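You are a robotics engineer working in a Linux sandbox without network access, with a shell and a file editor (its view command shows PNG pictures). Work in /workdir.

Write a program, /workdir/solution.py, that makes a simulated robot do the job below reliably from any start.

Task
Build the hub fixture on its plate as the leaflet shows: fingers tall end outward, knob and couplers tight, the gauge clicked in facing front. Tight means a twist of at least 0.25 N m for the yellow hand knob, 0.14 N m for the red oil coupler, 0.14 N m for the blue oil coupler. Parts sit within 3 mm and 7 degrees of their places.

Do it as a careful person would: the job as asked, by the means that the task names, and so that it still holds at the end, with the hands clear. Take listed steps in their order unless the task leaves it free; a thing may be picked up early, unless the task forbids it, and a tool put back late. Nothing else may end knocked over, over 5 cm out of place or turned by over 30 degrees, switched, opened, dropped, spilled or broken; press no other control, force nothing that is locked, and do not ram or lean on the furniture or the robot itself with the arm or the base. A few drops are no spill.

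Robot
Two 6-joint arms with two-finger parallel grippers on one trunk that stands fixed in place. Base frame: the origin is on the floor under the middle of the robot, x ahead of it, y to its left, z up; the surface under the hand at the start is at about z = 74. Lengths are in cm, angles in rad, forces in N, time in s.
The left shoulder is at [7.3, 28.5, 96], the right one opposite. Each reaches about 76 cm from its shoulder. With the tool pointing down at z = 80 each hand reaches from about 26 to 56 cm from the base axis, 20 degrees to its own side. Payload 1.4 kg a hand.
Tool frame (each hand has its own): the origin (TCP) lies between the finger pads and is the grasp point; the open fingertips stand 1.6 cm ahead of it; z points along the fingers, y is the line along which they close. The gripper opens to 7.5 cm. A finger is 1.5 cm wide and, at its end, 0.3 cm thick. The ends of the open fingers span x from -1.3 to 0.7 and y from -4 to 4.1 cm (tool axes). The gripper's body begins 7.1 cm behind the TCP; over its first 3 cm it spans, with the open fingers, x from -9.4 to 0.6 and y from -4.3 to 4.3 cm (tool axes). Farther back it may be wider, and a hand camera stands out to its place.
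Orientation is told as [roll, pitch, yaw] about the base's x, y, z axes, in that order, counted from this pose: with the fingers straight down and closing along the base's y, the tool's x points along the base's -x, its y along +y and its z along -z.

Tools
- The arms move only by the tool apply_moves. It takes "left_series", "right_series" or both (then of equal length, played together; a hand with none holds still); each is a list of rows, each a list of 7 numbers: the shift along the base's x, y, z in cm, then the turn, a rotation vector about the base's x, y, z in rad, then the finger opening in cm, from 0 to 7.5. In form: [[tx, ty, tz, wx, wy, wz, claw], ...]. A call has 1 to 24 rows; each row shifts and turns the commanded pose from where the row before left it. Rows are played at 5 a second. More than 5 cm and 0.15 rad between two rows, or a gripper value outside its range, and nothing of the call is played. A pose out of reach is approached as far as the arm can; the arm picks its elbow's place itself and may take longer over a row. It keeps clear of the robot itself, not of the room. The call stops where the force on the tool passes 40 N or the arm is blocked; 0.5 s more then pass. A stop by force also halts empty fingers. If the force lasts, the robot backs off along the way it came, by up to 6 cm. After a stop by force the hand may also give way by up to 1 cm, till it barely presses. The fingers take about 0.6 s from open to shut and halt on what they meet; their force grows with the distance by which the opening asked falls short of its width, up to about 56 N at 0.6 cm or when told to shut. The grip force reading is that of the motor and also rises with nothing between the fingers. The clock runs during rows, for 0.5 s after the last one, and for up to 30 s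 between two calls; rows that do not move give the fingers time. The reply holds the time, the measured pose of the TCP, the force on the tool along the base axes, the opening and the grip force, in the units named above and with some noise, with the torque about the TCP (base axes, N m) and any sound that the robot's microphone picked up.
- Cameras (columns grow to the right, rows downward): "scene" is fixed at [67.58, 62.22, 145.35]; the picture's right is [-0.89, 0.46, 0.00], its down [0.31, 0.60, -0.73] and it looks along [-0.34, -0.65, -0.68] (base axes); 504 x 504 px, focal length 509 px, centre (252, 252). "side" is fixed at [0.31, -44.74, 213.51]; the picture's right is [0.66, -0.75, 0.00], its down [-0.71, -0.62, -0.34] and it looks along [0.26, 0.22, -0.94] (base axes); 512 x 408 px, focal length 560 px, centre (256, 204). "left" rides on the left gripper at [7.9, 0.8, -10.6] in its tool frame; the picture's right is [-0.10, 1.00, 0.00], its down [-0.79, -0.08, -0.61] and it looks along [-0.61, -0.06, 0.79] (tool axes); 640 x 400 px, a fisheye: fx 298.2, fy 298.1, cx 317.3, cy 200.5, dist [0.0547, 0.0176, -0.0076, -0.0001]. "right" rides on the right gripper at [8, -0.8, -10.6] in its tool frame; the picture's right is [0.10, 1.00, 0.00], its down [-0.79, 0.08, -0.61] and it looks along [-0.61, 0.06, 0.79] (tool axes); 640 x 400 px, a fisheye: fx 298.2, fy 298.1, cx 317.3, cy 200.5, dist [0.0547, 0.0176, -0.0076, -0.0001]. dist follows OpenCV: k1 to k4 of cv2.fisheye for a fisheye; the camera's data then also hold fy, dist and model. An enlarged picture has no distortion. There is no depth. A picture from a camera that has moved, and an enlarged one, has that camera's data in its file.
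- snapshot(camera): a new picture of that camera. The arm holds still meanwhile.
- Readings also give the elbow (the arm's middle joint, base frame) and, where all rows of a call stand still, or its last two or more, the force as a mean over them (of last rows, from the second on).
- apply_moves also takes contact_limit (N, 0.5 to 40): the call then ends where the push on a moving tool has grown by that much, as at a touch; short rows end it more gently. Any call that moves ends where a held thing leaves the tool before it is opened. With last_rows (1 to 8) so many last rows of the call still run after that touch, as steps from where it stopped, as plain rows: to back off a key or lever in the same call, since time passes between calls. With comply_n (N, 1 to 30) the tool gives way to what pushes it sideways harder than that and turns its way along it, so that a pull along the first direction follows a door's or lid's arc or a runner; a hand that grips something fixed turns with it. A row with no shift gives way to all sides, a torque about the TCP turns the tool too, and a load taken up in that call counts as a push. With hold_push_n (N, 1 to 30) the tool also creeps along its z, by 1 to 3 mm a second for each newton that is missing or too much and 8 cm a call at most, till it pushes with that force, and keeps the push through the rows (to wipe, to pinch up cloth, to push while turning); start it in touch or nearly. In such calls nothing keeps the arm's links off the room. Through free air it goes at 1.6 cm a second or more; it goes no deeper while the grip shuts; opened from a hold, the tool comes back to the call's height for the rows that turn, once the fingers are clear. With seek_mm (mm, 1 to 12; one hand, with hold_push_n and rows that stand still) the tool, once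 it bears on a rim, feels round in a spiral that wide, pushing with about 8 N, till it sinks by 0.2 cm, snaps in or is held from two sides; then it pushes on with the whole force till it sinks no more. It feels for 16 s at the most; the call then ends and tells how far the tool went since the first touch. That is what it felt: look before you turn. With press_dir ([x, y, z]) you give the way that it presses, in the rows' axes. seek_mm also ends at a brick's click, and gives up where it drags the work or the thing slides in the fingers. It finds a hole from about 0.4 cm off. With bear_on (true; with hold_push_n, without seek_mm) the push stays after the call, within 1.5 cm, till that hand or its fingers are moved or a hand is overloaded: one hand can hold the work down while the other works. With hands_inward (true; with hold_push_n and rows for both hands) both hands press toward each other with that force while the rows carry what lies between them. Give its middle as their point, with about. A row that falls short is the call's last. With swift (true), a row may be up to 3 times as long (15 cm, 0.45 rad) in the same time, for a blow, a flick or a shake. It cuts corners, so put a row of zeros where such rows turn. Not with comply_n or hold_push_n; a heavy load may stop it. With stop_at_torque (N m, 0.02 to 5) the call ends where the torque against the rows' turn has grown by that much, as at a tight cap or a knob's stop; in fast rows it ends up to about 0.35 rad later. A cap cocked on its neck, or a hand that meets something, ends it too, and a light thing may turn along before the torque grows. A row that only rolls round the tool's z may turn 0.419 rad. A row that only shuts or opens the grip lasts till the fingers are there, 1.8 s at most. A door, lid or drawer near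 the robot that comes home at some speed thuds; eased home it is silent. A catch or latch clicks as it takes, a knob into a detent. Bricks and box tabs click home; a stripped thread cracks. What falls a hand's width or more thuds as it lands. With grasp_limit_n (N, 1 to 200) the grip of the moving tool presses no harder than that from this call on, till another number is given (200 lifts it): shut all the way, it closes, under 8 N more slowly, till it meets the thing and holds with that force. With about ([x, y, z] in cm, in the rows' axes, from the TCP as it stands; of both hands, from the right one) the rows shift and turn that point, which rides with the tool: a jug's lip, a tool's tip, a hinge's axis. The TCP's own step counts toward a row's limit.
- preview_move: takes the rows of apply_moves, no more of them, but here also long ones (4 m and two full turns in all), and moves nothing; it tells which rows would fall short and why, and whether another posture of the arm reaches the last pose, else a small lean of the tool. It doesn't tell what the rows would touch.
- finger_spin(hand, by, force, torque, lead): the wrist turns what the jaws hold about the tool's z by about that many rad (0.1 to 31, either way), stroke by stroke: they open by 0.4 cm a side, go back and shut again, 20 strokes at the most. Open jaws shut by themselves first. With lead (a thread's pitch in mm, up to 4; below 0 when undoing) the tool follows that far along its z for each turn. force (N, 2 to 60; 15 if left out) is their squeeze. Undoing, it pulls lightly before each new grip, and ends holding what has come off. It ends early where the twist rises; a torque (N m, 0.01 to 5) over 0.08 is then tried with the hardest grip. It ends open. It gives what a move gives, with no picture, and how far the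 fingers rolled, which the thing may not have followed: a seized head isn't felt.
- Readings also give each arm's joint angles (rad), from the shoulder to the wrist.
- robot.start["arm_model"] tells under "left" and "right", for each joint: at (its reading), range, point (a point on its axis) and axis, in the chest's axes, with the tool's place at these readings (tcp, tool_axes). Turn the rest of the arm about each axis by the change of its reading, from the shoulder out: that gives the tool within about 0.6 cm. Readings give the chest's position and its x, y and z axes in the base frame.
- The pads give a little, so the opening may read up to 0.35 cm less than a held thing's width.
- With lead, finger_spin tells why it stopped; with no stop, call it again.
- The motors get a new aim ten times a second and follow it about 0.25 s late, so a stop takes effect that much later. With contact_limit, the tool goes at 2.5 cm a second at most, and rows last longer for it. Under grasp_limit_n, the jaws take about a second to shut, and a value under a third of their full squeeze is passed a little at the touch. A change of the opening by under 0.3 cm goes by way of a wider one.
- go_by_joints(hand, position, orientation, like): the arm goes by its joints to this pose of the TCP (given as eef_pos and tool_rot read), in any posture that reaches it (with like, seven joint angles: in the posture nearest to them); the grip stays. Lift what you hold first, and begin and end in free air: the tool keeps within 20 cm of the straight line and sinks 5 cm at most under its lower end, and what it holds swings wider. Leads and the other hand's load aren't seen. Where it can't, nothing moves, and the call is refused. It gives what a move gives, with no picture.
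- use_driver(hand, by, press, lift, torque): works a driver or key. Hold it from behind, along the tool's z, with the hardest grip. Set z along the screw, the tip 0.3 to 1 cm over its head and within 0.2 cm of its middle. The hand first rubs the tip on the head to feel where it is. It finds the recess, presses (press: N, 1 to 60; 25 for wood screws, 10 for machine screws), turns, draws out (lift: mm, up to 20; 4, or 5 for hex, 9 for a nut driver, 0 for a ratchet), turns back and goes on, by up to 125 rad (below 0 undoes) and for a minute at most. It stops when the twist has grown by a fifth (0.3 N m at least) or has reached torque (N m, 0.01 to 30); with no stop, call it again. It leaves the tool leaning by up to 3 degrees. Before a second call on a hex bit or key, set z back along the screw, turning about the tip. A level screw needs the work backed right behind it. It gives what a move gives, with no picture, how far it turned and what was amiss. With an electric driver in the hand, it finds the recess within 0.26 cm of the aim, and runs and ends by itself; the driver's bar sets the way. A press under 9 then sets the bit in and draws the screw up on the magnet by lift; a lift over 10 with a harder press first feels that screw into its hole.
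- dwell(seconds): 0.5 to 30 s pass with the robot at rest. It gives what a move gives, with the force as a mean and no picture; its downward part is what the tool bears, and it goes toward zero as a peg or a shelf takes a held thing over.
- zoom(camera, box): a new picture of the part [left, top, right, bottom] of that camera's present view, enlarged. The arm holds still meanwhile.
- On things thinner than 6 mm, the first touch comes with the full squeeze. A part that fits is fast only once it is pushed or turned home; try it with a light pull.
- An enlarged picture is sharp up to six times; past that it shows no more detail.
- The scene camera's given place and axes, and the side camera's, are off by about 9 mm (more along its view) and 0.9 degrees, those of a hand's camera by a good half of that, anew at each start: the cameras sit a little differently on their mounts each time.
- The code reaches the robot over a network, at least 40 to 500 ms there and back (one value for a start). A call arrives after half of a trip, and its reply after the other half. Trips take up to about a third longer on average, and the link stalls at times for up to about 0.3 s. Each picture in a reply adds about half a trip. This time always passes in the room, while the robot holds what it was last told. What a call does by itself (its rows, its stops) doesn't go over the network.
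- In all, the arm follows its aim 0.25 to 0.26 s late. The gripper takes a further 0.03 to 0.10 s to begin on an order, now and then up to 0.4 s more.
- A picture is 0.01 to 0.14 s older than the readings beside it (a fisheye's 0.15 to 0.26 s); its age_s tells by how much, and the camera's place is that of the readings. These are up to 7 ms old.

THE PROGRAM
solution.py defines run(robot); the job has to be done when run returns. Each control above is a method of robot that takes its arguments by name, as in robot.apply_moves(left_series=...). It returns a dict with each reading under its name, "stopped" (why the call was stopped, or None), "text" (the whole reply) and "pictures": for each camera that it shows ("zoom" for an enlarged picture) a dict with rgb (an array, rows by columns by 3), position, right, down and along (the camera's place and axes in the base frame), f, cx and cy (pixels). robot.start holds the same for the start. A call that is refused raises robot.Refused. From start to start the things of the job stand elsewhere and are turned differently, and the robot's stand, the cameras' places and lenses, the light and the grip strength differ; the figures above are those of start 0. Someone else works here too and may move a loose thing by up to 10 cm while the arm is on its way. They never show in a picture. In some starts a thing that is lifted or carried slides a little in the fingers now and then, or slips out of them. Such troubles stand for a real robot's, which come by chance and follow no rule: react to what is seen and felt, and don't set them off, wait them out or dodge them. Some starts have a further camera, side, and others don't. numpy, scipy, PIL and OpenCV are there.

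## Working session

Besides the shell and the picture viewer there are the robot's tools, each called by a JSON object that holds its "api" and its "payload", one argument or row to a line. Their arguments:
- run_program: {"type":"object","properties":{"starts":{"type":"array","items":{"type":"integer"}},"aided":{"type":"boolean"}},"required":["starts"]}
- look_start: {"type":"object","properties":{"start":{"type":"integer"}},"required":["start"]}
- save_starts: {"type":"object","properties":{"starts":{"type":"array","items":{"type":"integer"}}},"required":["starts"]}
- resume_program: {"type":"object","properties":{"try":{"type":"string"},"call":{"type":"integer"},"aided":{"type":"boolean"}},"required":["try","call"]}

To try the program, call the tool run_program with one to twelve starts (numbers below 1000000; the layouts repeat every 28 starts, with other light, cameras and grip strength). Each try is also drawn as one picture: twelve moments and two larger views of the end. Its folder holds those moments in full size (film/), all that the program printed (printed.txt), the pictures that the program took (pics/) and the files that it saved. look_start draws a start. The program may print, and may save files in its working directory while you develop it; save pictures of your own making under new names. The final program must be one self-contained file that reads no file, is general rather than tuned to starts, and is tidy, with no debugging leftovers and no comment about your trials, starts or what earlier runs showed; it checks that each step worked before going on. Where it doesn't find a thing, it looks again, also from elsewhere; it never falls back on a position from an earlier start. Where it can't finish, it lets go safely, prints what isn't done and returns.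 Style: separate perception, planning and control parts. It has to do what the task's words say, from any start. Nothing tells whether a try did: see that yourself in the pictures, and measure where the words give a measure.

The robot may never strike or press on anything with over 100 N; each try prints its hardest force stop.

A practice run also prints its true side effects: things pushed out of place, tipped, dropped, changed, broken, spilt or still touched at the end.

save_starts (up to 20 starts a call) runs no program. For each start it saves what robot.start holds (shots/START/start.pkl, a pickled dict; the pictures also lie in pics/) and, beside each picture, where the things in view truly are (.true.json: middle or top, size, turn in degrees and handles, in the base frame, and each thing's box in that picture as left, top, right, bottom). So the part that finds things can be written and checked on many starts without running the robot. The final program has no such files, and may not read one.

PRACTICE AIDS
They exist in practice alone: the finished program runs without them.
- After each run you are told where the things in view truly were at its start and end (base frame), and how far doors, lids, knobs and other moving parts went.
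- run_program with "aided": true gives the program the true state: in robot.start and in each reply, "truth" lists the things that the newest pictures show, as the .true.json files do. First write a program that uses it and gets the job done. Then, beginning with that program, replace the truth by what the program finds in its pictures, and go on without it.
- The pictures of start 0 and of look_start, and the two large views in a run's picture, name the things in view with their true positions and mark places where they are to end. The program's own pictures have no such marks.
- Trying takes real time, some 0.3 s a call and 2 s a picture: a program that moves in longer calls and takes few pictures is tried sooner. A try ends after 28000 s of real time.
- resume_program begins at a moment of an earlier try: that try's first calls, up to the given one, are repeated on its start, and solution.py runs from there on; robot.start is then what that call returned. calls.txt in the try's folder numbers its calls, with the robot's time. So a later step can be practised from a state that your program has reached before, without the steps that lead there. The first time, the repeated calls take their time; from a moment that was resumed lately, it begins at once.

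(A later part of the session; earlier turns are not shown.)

```bash
cd /workdir; cat src/d_* src/c_*
```

```text
# =============================================================================
# Perception: pictures and the fitting of shapes to their edges
# =============================================================================

class View:
    """One picture with its lens and the camera's pose in the room."""

    def __init__(self, picture, frame=None):
        self.rgb = np.ascontiguousarray(picture["rgb"])
        self.height, self.width = self.rgb.shape[:2]
        self.focal = np.array([picture["f"], picture.get("fy", picture["f"])])
        self.centre = np.array([picture["cx"], picture["cy"]]) - 0.5
        self.distortion = picture.get("dist")
        self.given = pose(picture["position"], Rotation.from_matrix(np.column_stack(
            [picture["right"], picture["down"], picture["along"]])).as_matrix())
        self.frame = self.given if frame is None else frame
        self.linkage, self.joints, self.gap, self.screens, self.table_hues = None, None, OPEN, [], None
        self.forget()

    def forget(self):
        """Drop what can be worked out from the picture again."""
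        self._tone, self._hues, self._grains = None, None, {}

    def shrink(self, share):
        """Make the picture smaller, to this share of its width."""
        size = np.round(np.array([self.width, self.height]) * share).astype(int)
        shares = size / (self.width, self.height)
        self.rgb = cv2.resize(self.rgb, size.tolist(), interpolation=cv2.INTER_AREA)
        self.focal, self.centre = self.focal * shares, (self.centre + 0.5) * shares - 0.5
        self.width, self.height = size.tolist()
        self.forget()

    @property
    def tone(self):
        if self._tone is None:
            self._tone = cv2.GaussianBlur(np.log(self.rgb.astype(np.float32) + 24), (0, 0), 0.8)
        return self._tone

    @property
    def hues(self):
        """Green over red, blue over green, and brightness, each as a logarithm."""
        if self._hues is None:
            red, green, blue = cv2.split(cv2.GaussianBlur(np.log(self.rgb.astype(np.float32) + 4), (0, 0), 0.8))
            self._hues = np.stack([green - red, blue - green, green])
        return self._hues

    def paint(self, colour):
        """How surely each pixel has this colour, judged against the light that the teal table shows."""
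        green, blue, bright = self.hues + (np.float32((0.42, 0.04, 0)) - self.table_hues)[:, None, None]
        margins = {
            "table": lambda: [(0.14 - np.abs(green - 0.42)) / 0.06, (0.1 - np.abs(blue - 0.04)) / 0.04],
            "steel": lambda: [(0.29 - green) / 0.14, (green + 0.04) / 0.04, (blue + 0.02) / 0.04, (bright + 1.2) / 0.3],
            "mauve": lambda: [(0.28 - green) / 0.12, (green + 0.4) / 0.1, (blue - 0.065) / 0.03],
            "pink": lambda: [(-0.02 - green) / 0.04, (green + 0.3) / 0.1, (blue - 0.07) / 0.03],
            "black": lambda: [(0.3 - green) / 0.1, (green + 0.3) / 0.1, (0.1 - blue) / 0.04, (-0.7 - bright) / 0.3],
            "yellow": lambda: [(-0.3 - blue) / 0.15, (green + 0.7) / 0.1],
            "red": lambda: [(-0.4 - green) / 0.2, (blue + 0.3) / 0.1],
            "blue": lambda: [(green - 0.6) / 0.2, (blue - 0.25) / 0.1]}[colour]()
        margin = functools.reduce(np.minimum, margins)
        return np.clip(0.5 + (np.maximum(margin, (-0.9 - bright) / 0.3) if colour == "mauve" else margin), 0, 1)

    def cover(self, things, margin):
        """A mask of the hand and of these shapes in their frames, grown by so many pixels."""
        mask, to_camera = np.zeros((self.height, self.width), np.uint8), inverse(self.frame)
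        for shape, frame in self.screens + [(shape, to_camera @ frame) for shape, frame in things]:
            for solid in shape.solids:
                points = carry(frame, solid.outline)
                points = points[points[:, 2] > 0.15 * np.linalg.norm(points, axis=1)]
                if len(points) > 2:
                    cv2.fillConvexPoly(mask, cv2.convexHull(self.pixels(points).round().astype(np.int32)), 1)
        return cv2.dilate(mask, cv2.getStructuringElement(cv2.MORPH_ELLIPSE, (2 * margin + 1,) * 2)) > 0

    def scale_at(self, point):
        """Pixels per centimetre."""
        return self.focal[0] / np.linalg.norm(point - self.frame[:3, 3])

    def locate(self):
        """Take a hand camera's pose, and the hand's place in its picture, from the arm's calibration."""
        self.frame = self.linkage.camera(self.joints)
        self.screens = [(hand_shape(round(self.gap, 1)), inverse(self.linkage.mount))]

    def _bend(self, angle):
        k, square = self.distortion, angle * angle
        return angle * (1 + square * (k[0] + square * (k[1] + square * (k[2] + square * k[3]))))

    def pixels(self, points):
        """Where points given in the camera's own frame appear."""
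        flat = points[..., :2]
        if self.distortion is None:
            return flat / np.maximum(points[..., 2:], 1e-3) * self.focal + self.centre
        radius = np.maximum(np.linalg.norm(flat, axis=-1, keepdims=True), 1e-9)
        angle = np.minimum(np.arctan2(radius, points[..., 2:]), 1.4)
        return flat / radius * self._bend(angle) * self.focal + self.centre

    def project(self, points):
        return self.pixels(carry(inverse(self.frame), points))

    def rays(self, pixels):
        flat = (np.asarray(pixels, float) - self.centre) / self.focal
        if self.distortion is None:
            local = unit(np.concatenate([flat, np.ones_like(flat[..., :1])], axis=-1))
        else:
            radius = np.maximum(np.linalg.norm(flat, axis=-1, keepdims=True), 1e-9)
            angles = np.linspace(0, 1.4, 300)
            angle = np.interp(radius, self._bend(angles), angles)
            local = np.concatenate([flat / radius * np.sin(angle), np.cos(angle)], axis=-1)
        return local @ self.frame[:3, :3].T

    def on_level(self, pixels, z):
        """The points at height z that the pixels show."""
        rays, eye = self.rays(pixels), self.frame[:3, 3]
        return eye + rays * (z - eye[2]) / np.minimum(rays[..., 2:], -0.02)

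    def inside(self, pixels, border=3):
        within = ((pixels >= border) & (pixels < np.array([self.width, self.height]) - border)).all(axis=-1)
        if self.distortion is not None:
            within &= np.linalg.norm((pixels - self.centre) / self.focal, axis=-1) < 1.15
        return within

    def screened(self, points, others=(), margin=0.12):
        """Which points (camera frame) lie behind the hand or behind the other things."""
        hidden = np.zeros(len(points), bool)
        to_camera = inverse(self.frame)
        for shape, frame in self.screens + [(shape, to_camera @ frame) for shape, frame in others]:
            back = inverse(frame)
            hidden |= shape.hides(back[:3, 3], carry(back, points), margin)
        return hidden

    @staticmethod
    def sample(image, pixels):
        pixels = pixels.astype(np.float32)
        return cv2.remap(image, pixels[..., 0], pixels[..., 1], cv2.INTER_LINEAR,
                         borderMode=cv2.BORDER_REPLICATE)

    def grain(self, shrink):
        """Strength and doubled direction of the edges in the picture made smaller by this factor."""
        if shrink not in self._grains:
            small = cv2.resize(self.tone, None, fx=1 / shrink, fy=1 / shrink, interpolation=cv2.INTER_AREA)
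            small = cv2.GaussianBlur(small, (0, 0), 0.7)
            x, y = (cv2.Sobel(small, cv2.CV_32F, *order, scale=0.125) for order in ((1, 0), (0, 1)))
            self._grains[shrink] = cv2.merge([sum(cv2.split(x * x - y * y)), sum(cv2.split(2 * x * y))])
        return self._grains[shrink]

    def crossings(self, pixels, normals, reach, keep=4):
        """Offsets and strengths of the clearest edges that cross each normal."""
        steps = np.arange(-reach - 2, reach + 3.0)
        sideways = normals[:, ::-1] * (1, -1)
        line = pixels[:, None] + steps[None, :, None] * normals[:, None]
        profile = sum(self.sample(self.tone, line + side * sideways[:, None]) for side in (-2, -1, 0, 1, 2)) / 5
        change = np.linalg.norm(profile[:, 2:] - profile[:, :-2], axis=2)
        before, middle, after = change[:, :-2], change[:, 1:-1], change[:, 2:]
        peak = (middle >= before) & (middle > after) & (middle > 0.035)
        offsets = steps[2:-2] + 0.5 * (before - after) / np.minimum(before + after - 2 * middle, -1e-6)
        strengths = np.where(peak, middle, 0)
        best = np.argsort(-strengths, axis=1)[:, :keep]
        return np.take_along_axis(offsets, best, 1), np.take_along_axis(strengths, best, 1)


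def seen_edges(view, shape, local, others=()):
    """The visible edge points of a shape that has the pose local in the camera's frame."""
    points, tangents, seen = shape.edges(inverse(local)[:3, 3])
    placed = carry(local, points)
    pixels = view.pixels(placed)
    along = view.pixels(carry(local, points + 0.01 * tangents)) - pixels
    seen &= view.inside(pixels) & (placed[:, 2] > 1)
    seen[seen] = ~view.screened(placed[seen], others)
    return points[seen], pixels[seen], unit(along[seen])[:, ::-1] * (1, -1), seen


def edge_slopes(view, local, points, normals):
    """Pixels of the points, and how they move along the normals with a twist of the shape."""
    pixels = view.pixels(carry(local, points))
    placed = carry(local, points)
    slide = np.stack([((view.pixels(placed + 0.01 * axis) - pixels) * normals).sum(axis=1) / 0.01
                      for axis in local[:3, :3].T], axis=1)
    return pixels, np.hstack([slide, np.cross(points, slide)])


class Fit:
    """A fitted pose in the room, the share of edges that bear it out, and its information matrix."""

    def __init__(self, frame, support=0.0, count=0, information=None):
        self.frame, self.support, self.count, self.information = frame, support, count, information


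def fit_shape(view, shape, guess, spread, reaches=(8, 4, 3), others=(), prior=None):
    """Move a shape onto the picture's edges; spread tells how far each twist axis may stray from the prior."""
    local = inverse(view.frame) @ guess
    anchor = inverse(view.frame) @ (guess if prior is None else prior)
    stiffness = np.diag(np.asarray(spread, float) ** -2) if np.ndim(spread) == 1 else spread
    for reach in reaches:
        points, origin, normals, _ = seen_edges(view, shape, local, others)
        if len(points) < 8:
            return Fit(guess)
        offsets, strengths = view.crossings(origin, normals, reach)
        clarity = strengths / (strengths + 0.12)
        for width in (0.6 * reach, 0.45 * reach, 0.3 * reach, 0.3 * reach):
            width = max(width, 0.7)
            pixels, slopes = edge_slopes(view, local, points, normals)
            misses = offsets - ((pixels - origin) * normals).sum(axis=1)[:, None]
            votes = clarity * np.exp(-0.5 * (misses / width) ** 2)
            best = votes.argmax(axis=1)[:, None]
            miss, vote = np.take_along_axis(misses, best, 1)[:, 0], np.take_along_axis(votes, best, 1)[:, 0]
            weights = vote / (2.0 * width) ** 2
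            information = slopes.T @ (slopes * weights[:, None])
            pull = slopes.T @ (weights * miss) - stiffness @ twist_of(inverse(anchor) @ local)
            local = local @ twist(np.linalg.solve(information + stiffness, pull))
    return Fit(view.frame @ local, float(np.mean((np.abs(miss) < 1.2) & (vote > 0))), len(points), information)


def filling(view, paint, corners, shifts=np.zeros((1, 2))):
    """For each shift in pixels, the mean paint inside the corners' outline, and that just around it."""
    hull = cv2.convexHull(view.project(corners).astype(np.float32))[:, 0]
    hull = np.vstack([hull, hull[:1]])
    lengths = np.r_[0, np.cumsum(np.linalg.norm(np.diff(hull, axis=0), axis=1))]
    rim = np.stack([np.interp(np.linspace(0, lengths[-1], 24, endpoint=False), lengths, axis) for axis in hull.T], 1)
    middle = rim.mean(axis=0)
    inner = np.vstack([middle + share * (rim[::step] - middle) for share, step in ((0.8, 1), (0.5, 2), (0.2, 6))])
    outer = rim + unit(rim - middle) * max(2.5, 0.2 * view.scale_at(corners[0]))
    return np.array([view.sample(paint, points + shifts[:, None]).mean(axis=1) for points in (inner, outer)])


def slide_shape(view, shape, guess, radius, others=(), level=True, paint=None, coloured=None):
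    """Shift a shape, level or across the line of sight, by up to radius to where it suits the picture best."""
    points, pixels, normals, _ = seen_edges(view, shape, inverse(view.frame) @ guess, others)
    if len(points) < 8:
        return guess, 0.0
    keep = np.linspace(0, len(points) - 1, min(len(points), 130)).astype(int)
    middle = carry(guess, points.mean(axis=0))
    reach = radius * view.scale_at(middle)
    shrink = int(max(1, round(reach / 14)))
    steps = np.arange(-round(reach / shrink), round(reach / shrink) + 1)
    shifts = np.stack(np.meshgrid(steps, steps), axis=-1).reshape(-1, 2)
    shifts = shifts[np.linalg.norm(shifts, axis=1) <= steps[-1] + 0.5]
    grain = view.sample(view.grain(shrink), (pixels[keep] + 0.5) / shrink - 0.5 + shifts[:, None])
    x, y = normals[keep].T.astype(np.float32)
    across = np.sqrt(np.maximum(grain[..., 0] * (x * x - y * y) + grain[..., 1] * (2 * x * y), 0))
    scores = (across / (across + 0.04)).mean(axis=1)
    if paint is not None:
        scores = scores + (0.6, -0.6) @ filling(view, paint, coloured, shrink * shifts)
    target = view.project(middle) + shrink * shifts[scores.argmax()]
    eye = view.frame[:3, 3]
    moved = view.on_level(target, middle[2]) if level else eye + np.linalg.norm(middle - eye) * view.rays(target)
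    return shifted(guess, moved - middle), float(scores.max())


# =============================================================================
# The arm's linkage, and what its readings leave out
# =============================================================================

TOOL_DOWN = np.diag([-1.0, 1.0, -1.0])
UPPER_ARM, FOREARM, FOREARM_BEND = 26.4, math.hypot(24.5, 6), math.atan2(6, 24.5)
WRIST_LINK, WRIST_TO_TCP = 7.42, np.array([4.4, 0.0, 16.61])
JOINT_LOW = np.array([-2.0, -1.53, FOREARM_BEND + 0.25, -1.535, 0.04, -2.059])
JOINT_HIGH = np.array([2.2, 2.05, 2.9, 1.535, 3.10, 2.059])
JOINT_STIFFNESS = np.array([80.0, 80.0, 80.0, 10.0, 10.0, 10.0])
JOINT_MIDDLE = np.array([0.5, 0.4, 1.5, 1.0, 1.57, 0.0])

OFFSETS, GAINS, PLAY, FOOT, MOUNT = slice(0, 6), slice(6, 12), slice(12, 14), slice(14, 20), slice(20, 26)
ERROR_SPREAD = np.r_[0.025, 0.015, 0.015, 0.06, 0.04, 0.05, [0.008] * 6, 0.003, 0.003,
                     0.3, 0.3, 0.8, 0.007, 0.012, 0.001, 0.5, 0.5, 0.7, [0.008] * 3]
UNEXPLAINED = np.array([0.05] * 3 + [0.002] * 3)


class Linkage:
    """Maps joint readings to the pose that the robot tells, and to the pose that the tool truly has."""

    def __init__(self, side, told_mount):
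        self.mirror = 1.0 if side == "right" else -1.0
        self.shoulder = np.array([6.0, -30.0 * self.mirror, 96.0])
        self.told_mount = told_mount
        self.mount_information, self.mount_seen = np.zeros((6, 6)), np.zeros(6)
        self.adopt(np.zeros(len(ERROR_SPREAD)))

    def adopt(self, errors):
        self.errors = errors
        self.mount = self.told_mount @ twist(errors[MOUNT])
        self.foot = pose(self.shoulder) @ twist(errors[FOOT]) @ pose(-self.shoulder)
        self.unfoot = inverse(self.foot)

    def told_pose(self, joints):
        upper, fore, link = joints[1], joints[1] + joints[2] - FOREARM_BEND, joints[1:4].sum()
        out = 2 + UPPER_ARM * math.sin(upper) + FOREARM * math.sin(fore) + WRIST_LINK * math.sin(link)
        up = UPPER_ARM * math.cos(upper) + FOREARM * math.cos(fore) + WRIST_LINK * math.cos(link)
        heading = about_z(self.mirror * joints[0])
        rotation = (heading @ about_y(link - math.pi) @ about_x(self.mirror * (math.pi / 2 - joints[4]))
                    @ about_z(-self.mirror * joints[5]) @ TOOL_DOWN)
        return pose(self.shoulder + heading @ (out, 0, up) + rotation @ WRIST_TO_TCP, rotation)

    def told_joints(self, tool):
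        """The joints for a told pose; an arm that is too short comes out stretched."""
        x, y, z = tool[:3, 3] - tool[:3, :3] @ WRIST_TO_TCP - self.shoulder
        heading = math.atan2(y, x)
        wrist = about_z(-heading) @ tool[:3, :3] @ TOOL_DOWN
        pitch, roll = math.atan2(wrist[0, 2], wrist[2, 2]), math.asin(min(1, max(-1, -wrist[1, 2])))
        out, up = math.hypot(x, y) - 2 + WRIST_LINK * math.sin(pitch), z + WRIST_LINK * math.cos(pitch)
        fold = (out * out + up * up - UPPER_ARM ** 2 - FOREARM ** 2) / (2 * UPPER_ARM * FOREARM)
        fold = math.acos(min(1, max(-1, fold)))
        upper = math.atan2(out, up) - math.atan2(FOREARM * math.sin(fold), UPPER_ARM + FOREARM * math.cos(fold))
        elbow = fold + FOREARM_BEND
        return np.array([self.mirror * heading, upper, elbow, pitch + math.pi - upper - elbow,
                         math.pi / 2 - self.mirror * roll, -self.mirror * math.atan2(wrist[1, 0], wrist[1, 1])])

    def limbs(self, joints):
        """Middles of balls of about 5 cm radius that hold the forearm and the wrist."""
        upper, fore, link = (np.array([math.sin(angle), 0, math.cos(angle)])
                             for angle in (joints[1], joints[1] + joints[2] - FOREARM_BEND, joints[1:4].sum()))
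        balls = [UPPER_ARM * upper + share / 3 * FOREARM * fore for share in range(4)]
        balls += [balls[3] + WRIST_LINK * link + back * np.array([-link[2], 0, link[0]]) for back in (0, 5)]
        return self.shoulder + (np.array(balls) + (2, 0, 0)) @ about_z(self.mirror * joints[0]).T

    def give(self, joints, point, force):
        """How far the joint commands must lead for a point of the tool to exert a force (N)."""
        here = carry(self.told_pose(joints), point)
        levers = np.array([carry(self.told_pose(joints + step), point) - here for step in 1e-4 * np.eye(6)]) / 1e-2
        return levers @ force / JOINT_STIFFNESS

    def _slack(self, joints):
        """How far each joint truly stands from its reading; the wrist's play follows the hand's weight."""
        pitch, roll = joints[1:4].sum() - math.pi, joints[4] - math.pi / 2
        loads = np.array([math.sin(pitch), math.sin(roll) * math.cos(pitch)])
        slack = self.errors[OFFSETS] + self.errors[GAINS] * (joints - JOINT_MIDDLE)
        slack[3:5] += self.errors[PLAY] * np.tanh(loads / 0.05)
        return slack

    def tool(self, joints):
        return self.foot @ self.told_pose(joints + self._slack(joints))

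    def camera(self, joints):
        return self.tool(joints) @ self.mount

    def joints(self, tool):
        """The readings at which the tool truly has this pose."""
        true = self.told_joints(self.unfoot @ tool)
        return true - self._slack(true - self._slack(true - self.errors[OFFSETS]))


def joint_margin(joints):
    return min((joints - JOINT_LOW).min(), (JOINT_HIGH - joints).min())


class Sighting:
    """The plate's pose in a hand camera's frame, with the joint readings at that moment."""

    def __init__(self, linkage, joints, local, information):
        self.linkage, self.joints, self.local = linkage, joints, local
        doubt = np.linalg.inv(information + 1e-3 * np.eye(6)) + np.diag(UNEXPLAINED ** 2)
        self.weight = np.linalg.cholesky(np.linalg.inv(doubt)).T

    def miss(self, plate):
        return self.weight @ twist_of(inverse(self.linkage.camera(self.joints) @ self.local) @ plate)


def calibrate(linkages, sightings, plate, rounds=3):
    """Adjust the linkages' errors and the plate's place until all sightings agree; gives the plate."""
    size, nudge = len(ERROR_SPREAD), 1e-5
    for _ in range(rounds):
        normal, pull = 1e-3 * np.eye(len(linkages) * size + 3), np.zeros(len(linkages) * size + 3)
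        for index, linkage in enumerate(linkages):
            own, errors = np.arange(index * size, (index + 1) * size), linkage.errors
            normal[own, own] += ERROR_SPREAD ** -2
            pull[own] -= errors / ERROR_SPREAD ** 2
            normal[np.ix_(own[MOUNT], own[MOUNT])] += linkage.mount_information
            pull[own[MOUNT]] += linkage.mount_information @ (linkage.mount_seen - errors[MOUNT])
            seen = [sighting for sighting in sightings if sighting.linkage is linkage]
            if not seen:
                continue
            misses = np.array([sighting.miss(plate) for sighting in seen])
            columns = []
            for step in nudge * np.eye(size + 3):
                linkage.adopt(errors + step[:size])
                moved = plate @ upright(step[-3], step[-2], 0, step[-1])
                columns.append((np.array([sighting.miss(moved) for sighting in seen]) - misses).ravel() / nudge)
            linkage.adopt(errors)
            squares = (misses ** 2).sum(axis=1)
            weights = np.repeat(1 / (1 + squares / max(12, 2 * np.median(squares))), 6)
            slopes, used = np.array(columns), np.r_[own, -3, -2, -1]
            normal[np.ix_(used, used)] += (slopes * weights) @ slopes.T
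            pull[used] -= (slopes * weights) @ misses.ravel()
        step = np.linalg.solve(normal, pull)
        for index, linkage in enumerate(linkages):
            linkage.adopt(linkage.errors + step[index * size:(index + 1) * size])
        plate = plate @ upright(step[-3], step[-2], 0, step[-1])
    return plate
```

```bash
cd /workdir; cat dev/lib.py; cat dev/sum.py; cat dev/L.sh; cat dev/at.py; ls w | head -100; cat w/p9.py; cat w/dry.py
```

```text
import glob,os,sys,pickle,json,time
exec(''.join(open(f).read() for f in sorted(glob.glob('/workdir/src/*.py'))+['/workdir/dev/hooks.py']))
def load_pic(path):
    p=json.load(open(path+'.json'));p['rgb']=cv2.imread(path+'.png')[...,::-1];return p
def overlay(view,items,scale=1,others=(),img=None):
    im=cv2.resize(view.rgb[...,::-1],None,fx=scale,fy=scale,interpolation=cv2.INTER_CUBIC) if img is None else img
    for k,(shape,frame) in enumerate(items):
        _,px,_,_=seen_edges(view,shape,inverse(view.frame)@frame,others)
        for p in (px+0.5)*scale-0.5: cv2.circle(im,(int(round(p[0]*16)),int(round(p[1]*16))),12,[(0,255,0),(0,0,255),(255,0,255),(0,255,255)][k%4],-1,cv2.LINE_AA,4)
    return im
def tile(ims,out,cols=3,size=None):
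    if size: ims=[cv2.resize(a,None,fx=size/max(a.shape[:2]),fy=size/max(a.shape[:2]),interpolation=cv2.INTER_AREA) for a in ims]
    h=max(a.shape[0] for a in ims);w=max(a.shape[1] for a in ims)
    ims=[cv2.copyMakeBorder(a,0,h-a.shape[0],0,w-a.shape[1],0) for a in ims]
    while len(ims)%cols: ims.append(np.zeros_like(ims[0]))
    cv2.imwrite(out,np.vstack([np.hstack(ims[k:k+cols]) for k in range(0,len(ims),cols)]))
def label(im,t): cv2.putText(im,str(t),(4,16),0,0.5,(0,255,255),1);return im
def load_log(path):
    d=pickle.load(open(path,'rb'));Ls={}
    for k,x in d['links'].items(): L=Linkage.__new__(Linkage);L.__dict__.update(x);Ls[k]=L
    V=[]
    for t,x in d['views']:
        x.pop('tone',None);v=View.__new__(View);v.__dict__.update(x);v.linkage=Ls[v.side];v.locate();v.tag=t;v.forget();V.append(v)
    d['V']=V;d['L']=Ls;return d
def last_state(run):
    return restore(max(glob.glob(f'/workdir/runs/{run}/state_*.pkl'),key=lambda p:int(p.split('_')[-1][:-4])))
def pic_view(run,num,w,side=None):
    f=glob.glob(f'/workdir/runs/{run}/pics/{num:03d}_*.png')[0][:-4];p=load_pic(f);v=View(p)
    arms=[a for a in w.arms if side in (None,a.side)]
    if f.split('_')[-1] in ('left','right'): arms=[a for a in w.arms if a.side==f.split('_')[-1]]
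    a=max(arms,key=lambda a:-np.abs(a.linkage.told_pose(a.linkage.told_joints(v.given@inverse(a.linkage.told_mount)))@a.linkage.told_mount-v.given).max()+0.01*joint_margin(a.linkage.told_joints(v.given@inverse(a.linkage.told_mount))))
    v.linkage=a.linkage;v.joints=a.linkage.told_joints(v.given@inverse(a.linkage.told_mount));v.table_hues=table_hues(v,a.table_hues);v.locate();return v

def raw_view(run,num,b=None):
    d=pickle.load(open(glob.glob(f'/workdir/runs/{run}*')[0]+f'/n/{num:03d}.pkl','rb'));v=View.__new__(View);v.__dict__.update(d);v.rgb=cv2.imdecode(d['jpg'],1);v.forget()
    b=b or state_before(run,d['call']);v.linkage=b.arms[0 if d['side']>0 else 1].linkage;v.linkage.adopt(d['errors']);v.locate();v.b=b;return v
def state_before(run,call):
    fs=sorted(glob.glob(glob.glob(f'/workdir/runs/{run}*')[0]+'/state_*.pkl'),key=lambda p:int(p.split('_')[-1][:-4]))
    return restore(([f for f in fs if int(f.split('_')[-1][:-4])<call] or fs[:1])[-1])
def note_at(run,call,tag):
    d=glob.glob(f'/workdir/runs/{run}*')[0]
    for f in sorted(glob.glob(d+f'/n/*_{tag}.jpg')):
        n=int(f.split('/')[-1][:3])
        if pickle.load(open(d+f'/n/{n:03d}.pkl','rb'))['call']==call: return n
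# sum.py prefix: short digest of the logs of the runs with that prefix
import sys,glob,re,os
for run in sorted(glob.glob('/workdir/runs/'+sys.argv[1]+'*')):
    if not os.path.exists(run+'/log.txt'): continue
    L=open(run+'/log.txt').read().split('\n');out=[];seen=[]
    for l in L:
        c=l.split(']')[0][1:];r=l[len(c)+3:]
        if r.startswith('== plan'):
            m=re.match(r'== plan (\D+) ([\d.]+) (\w)\w+ .* tilt ([\d.]+) ([\d.]+) up (\S+) roll (\S+) (direct|relay).*\] (\S+)',r)
            out.append(f" |{c} {m[1][:3]}{m[3].upper()}{float(m[4]):.0f}{'X' if float(m[5])>2 else 'h'*round(float(m[5])/.35)}{'^' if float(m[6])>.1 else ''}{'~%.0f'%float(m[7]) if float(m[7])>1 else ''}{'_' if float(m[9])>30 else ''}{'>' if m[8]=='relay' else ''}:")
        elif r.startswith('  dab'): out.append('d')
        elif r.startswith('  stir'): out.append('s')
        elif r.startswith('catch'): out.append('c')
        elif r.startswith('tighten'): out.append('T')
        elif r.startswith('seated'): out.append('v')
        elif r.startswith('!!'):
            t=re.sub(r'the |finger |stopped in row|\(.*?\)|;.*','',r[3:])[:28]
            if out and out[-1].endswith(t+'>'): out[-1]=out[-1].replace(' <',' <+',1)
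            else: out.append(f' <{c} {t}>')
        elif r.startswith('  heard'): out.append(f' ({r[9:30]})')
        elif r.startswith('missing') and '[]' not in r and r not in seen: seen.append(r);out.append(f' <{c} {r}>')
    print(os.path.basename(run),re.sub(r'(ds){2,}',lambda m:f'ds*{len(m[0])//2}',''.join(out)))
L () 
{ 
    awk -v a=$2 -v b=$3 '{c=substr($1,2)+0} c>=a && c<=b' runs/${R:-041}_start$1/log.txt | grep -v checkpoint | cut -c1-${4:-160} | sed 's/  */ /g; s/the commanded.*//';
    echo ---
}
# at.py cols size run:call[:tag] ... : tile the annotated pictures taken at these calls
import sys,glob,cv2,pickle,numpy as np
cols,size=int(sys.argv[1]),int(sys.argv[2]);ims=[];run=None
for a in sys.argv[3:]:
    p=a.split(':')
    if p[0]:
        run=glob.glob('/workdir/runs/'+p[0].replace('/','_start')+'*')[0]
        idx=[(pickle.load(open(f[:f.rindex('/')+4]+'.pkl','rb'))['call'],f) for f in sorted(glob.glob(run+'/n/*.jpg'))]
    for c in p[1].split(','):
        lo,hi=(c.split('-')*2)[:2]
        ims+=[cv2.imread(f) for k,f in idx if int(lo)<=k<=int(hi) and (len(p)<3 or p[2] in f.split('/')[-1])]
ims=[cv2.resize(a,None,fx=size/max(a.shape[:2]),fy=size/max(a.shape[:2]),interpolation=cv2.INTER_AREA) for a in ims[:30]]
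h=max(a.shape[0] for a in ims);w=max(a.shape[1] for a in ims);ims=[cv2.copyMakeBorder(a,0,h-a.shape[0],0,w-a.shape[1],0) for a in ims]
while len(ims)%cols: ims.append(np.zeros_like(ims[0]))
cv2.imwrite('/workdir/w/a.png',np.vstack([np.hstack(ims[k:k+cols]) for k in range(0,len(ims),cols)]))
a.png
b.png
ba0.py
beamrows.pkl
c1.py
c2.py
c3.py
cal.pkl
d1.txt
d2.txt
dry.py
e1.py
e2.py
e3.py
e4.py
e5.py
e6.py
e7.py
ends.py
far.py
fing.py
geo.py
held.pkl
held_data.py
held_test.py
heldcases.pkl
holes.py
kin.py
lay.png
lay.py
layouts.pkl
log.txt
m_scene0.png
m_scene1.png
m_scene2.png
mont.py
o1.txt
o2.txt
p1.py
p10.py
p2.py
p3.py
p4.py
p5.py
p6.py
p7.py
p8.py
p9.pkl
p9.py
pl2.py
plan.py
plate.json
plates.pkl
plates2.pkl
plot.py
prof
scan_test.py
seats.py
src_ctx7
src_ctx9
stat.py
stat2.py
t.py
t1.py
t2.py
t3.py
t4.py
t4a.txt
tile.py
exec(open('/workdir/dev/lib.py').read())
K={k.name:k for k in SEATS};cases=pickle.load(open('heldcases.pkl','rb'))
def fit2(view,kind,held,ray,along,others=()):
    tool, best, most = view.linkage.tool(view.joints), None, -np.inf
    stiffness = stiffness_in(held, [1, 1, 1, 0.006, 0.025, 0.01])
    r=held[:3,:3].T@ray;up=(tool@held)[2,:3]
    stiffness[:3, :3] = np.linalg.inv(0.06**2*np.eye(3)+0.1**2*np.outer(up,up)+along**2*np.outer(r,r))
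    for swing in (0, -0.15, 0.15, -0.3, 0.3):
        for slide,deep in [(0,0),(0,0.35),(0,-0.35),(0,0.7),(0,-0.7)]+[(s,0) for s in (0.2, -0.2, 0.4, -0.4, 0.65, 0.9)]:
            prior = shifted(tool @ turned(held, about_y(swing), TIP), -slide * UP)
            fit = fit_shape(view, kind.shape, shifted(prior,deep*tool[:3,:3]@ray), stiffness, others=others,prior=prior)
            worth = fit.support - 0.12 * abs(slide) - 0.15 * bool(swing)-0.05*abs(deep)
            if worth > most: best, most = fit, worth
        if most > 0.6: break
    return best
R=[];b={}
for c in cases:
    call,n,x=c['held'][0];kind=K[c['kind']]
    b=b if b and b[0]==c['run'] else (c['run'],state_before(c['run'],call))
    v=raw_view(c['run'],n,b[1]);tool=v.linkage.tool(v.joints)
    out=[]
    for along in (0.2,0.4):
        f=fit2(v,kind,c['taken'],c['ray'],along);h=inverse(tool)@f.frame
        ez=c['after'][2]+(c['lasttool']@h-c['lasttool']@c['last'])[2,3] if 'after' in c else np.nan
        out+=[f.support,(h-c['taken'])[:3,3]@c['ray'],ez]
    e0=c['after'][2]+(c['lasttool']@c['taken']-c['lasttool']@c['last'])[2,3] if 'after' in c else np.nan
    R.append((c['kind'],c['run'][-2:],call,c['tilt'],x[0],c.get('after',[0,0,np.nan])[2],e0,*out))
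pickle.dump(R,open('p9.pkl','wb'))
for k in K:
    r=np.array([x[3:] for x in R if x[0]==k])
    if len(r):
        a=r[~np.isnan(r[:,2])&(np.abs(r[:,2])<0.42)]
        print(k,len(r),'support old/new',r[:,[1,4,7]].mean(0),'deep mean',r[:,[5,8]].mean(0),'sd',r[:,[5,8]].std(0),'ez mean',a[:,[3,2,6,9]].mean(0) if len(a) else '','sd',a[:,[3,2,6,9]].std(0) if len(a) else '')
exec(open('/workdir/dev/lib.py').read())
pl=pickle.load(open('/workdir/w/plates2.pkl','rb'));LAY=pickle.load(open('/workdir/w/layouts.pkl','rb'))
log=lambda *a:None
class A:
    def __init__(s,side): s.side=side;s.linkage=Linkage(side,np.eye(4))
NAMES={'steel dowel':DOWEL,'brass stop pin':PIN,'grey fixture body':BODY,'rest finger':FINGER,'red spring':SPRING,'slotted collet':COLLET,'black spreader cone':CONE}
def builder(s):
    b=Builder.__new__(Builder);b.arms=[A('right'),A('left')];sc=b.scene=Scene();sc.set_plate(upright(pl[s][0],pl[s][1],76));sc.fixed['leaflet']=Thing(LEAFLET,sc.plate@pose((19,0,-2)))
    for t in LAY[s]:
        k=NAMES[t['name']];f=upright(*t['centre'][:2],74,t['yaw']*DEG*(k.period>0 or t['tilt']>45))@k.tipped(0,90 if t['tilt']>45 else 0);sc.parts.append(Thing(k.shape,f,k))
    for k in (RED_COUPLER,BLUE_COUPLER,GAUGE): sc.parts.append(Thing(k.shape,sc.rack_seat(k.name),k))
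    return b
def tilt(h):
    t=h.frame@h.grip.tool;return round(math.acos(min(1,-t[2,2]))/DEG*(1 if t[2,0]<=1e-6 else -1))
def play(b,k,n=30):
    out=[]
    for _ in range(n):
        if not b.scene.open_seats(k) or not b.scene.loose(k): break
        t=time.time()
        try: m,tg=b.plan(k)
        except Trouble: out.append(f'{k.name[:3]}:NOWAY');break
        p=m.take.site.part;l=m.leave
        out.append(f"{k.name[:3]}{m.take.arm.side[0].upper()}{tilt(m.take)}/{tilt(l)}"+('x' if m.take.grip.across else '')+(f'g{m.take.grip.cost:.1f}' if m.take.grip.cost else '')+(f'~{lean_of(l.frame)/DEG:.0f}' if lean_of(l.frame)>.01 else '')+('_' if not stands(p.frame) else '')+('>' if l.site is not tg else '')+('!' if m.take.site.leeway>.1 else '')+f'({m.cost:.1f}'+(f',{time.time()-t:.0f}s' if time.time()-t>6 else '')+')')
        if l.site is tg: p.move(tg.frame);p.fitted=True
        else: p.move(k.settled(l.frame,74))
        if l.site is tg and n<30: break
    return out
if __name__=='__main__':
  for s in map(int,sys.argv[1].split(',')):
    b=builder(s);out=[]
    for k in list(SEATS)[:7]: out+=play(b,k)
    print(s,np.round(pl[s][:2]),' '.join(out),flush=True)
```

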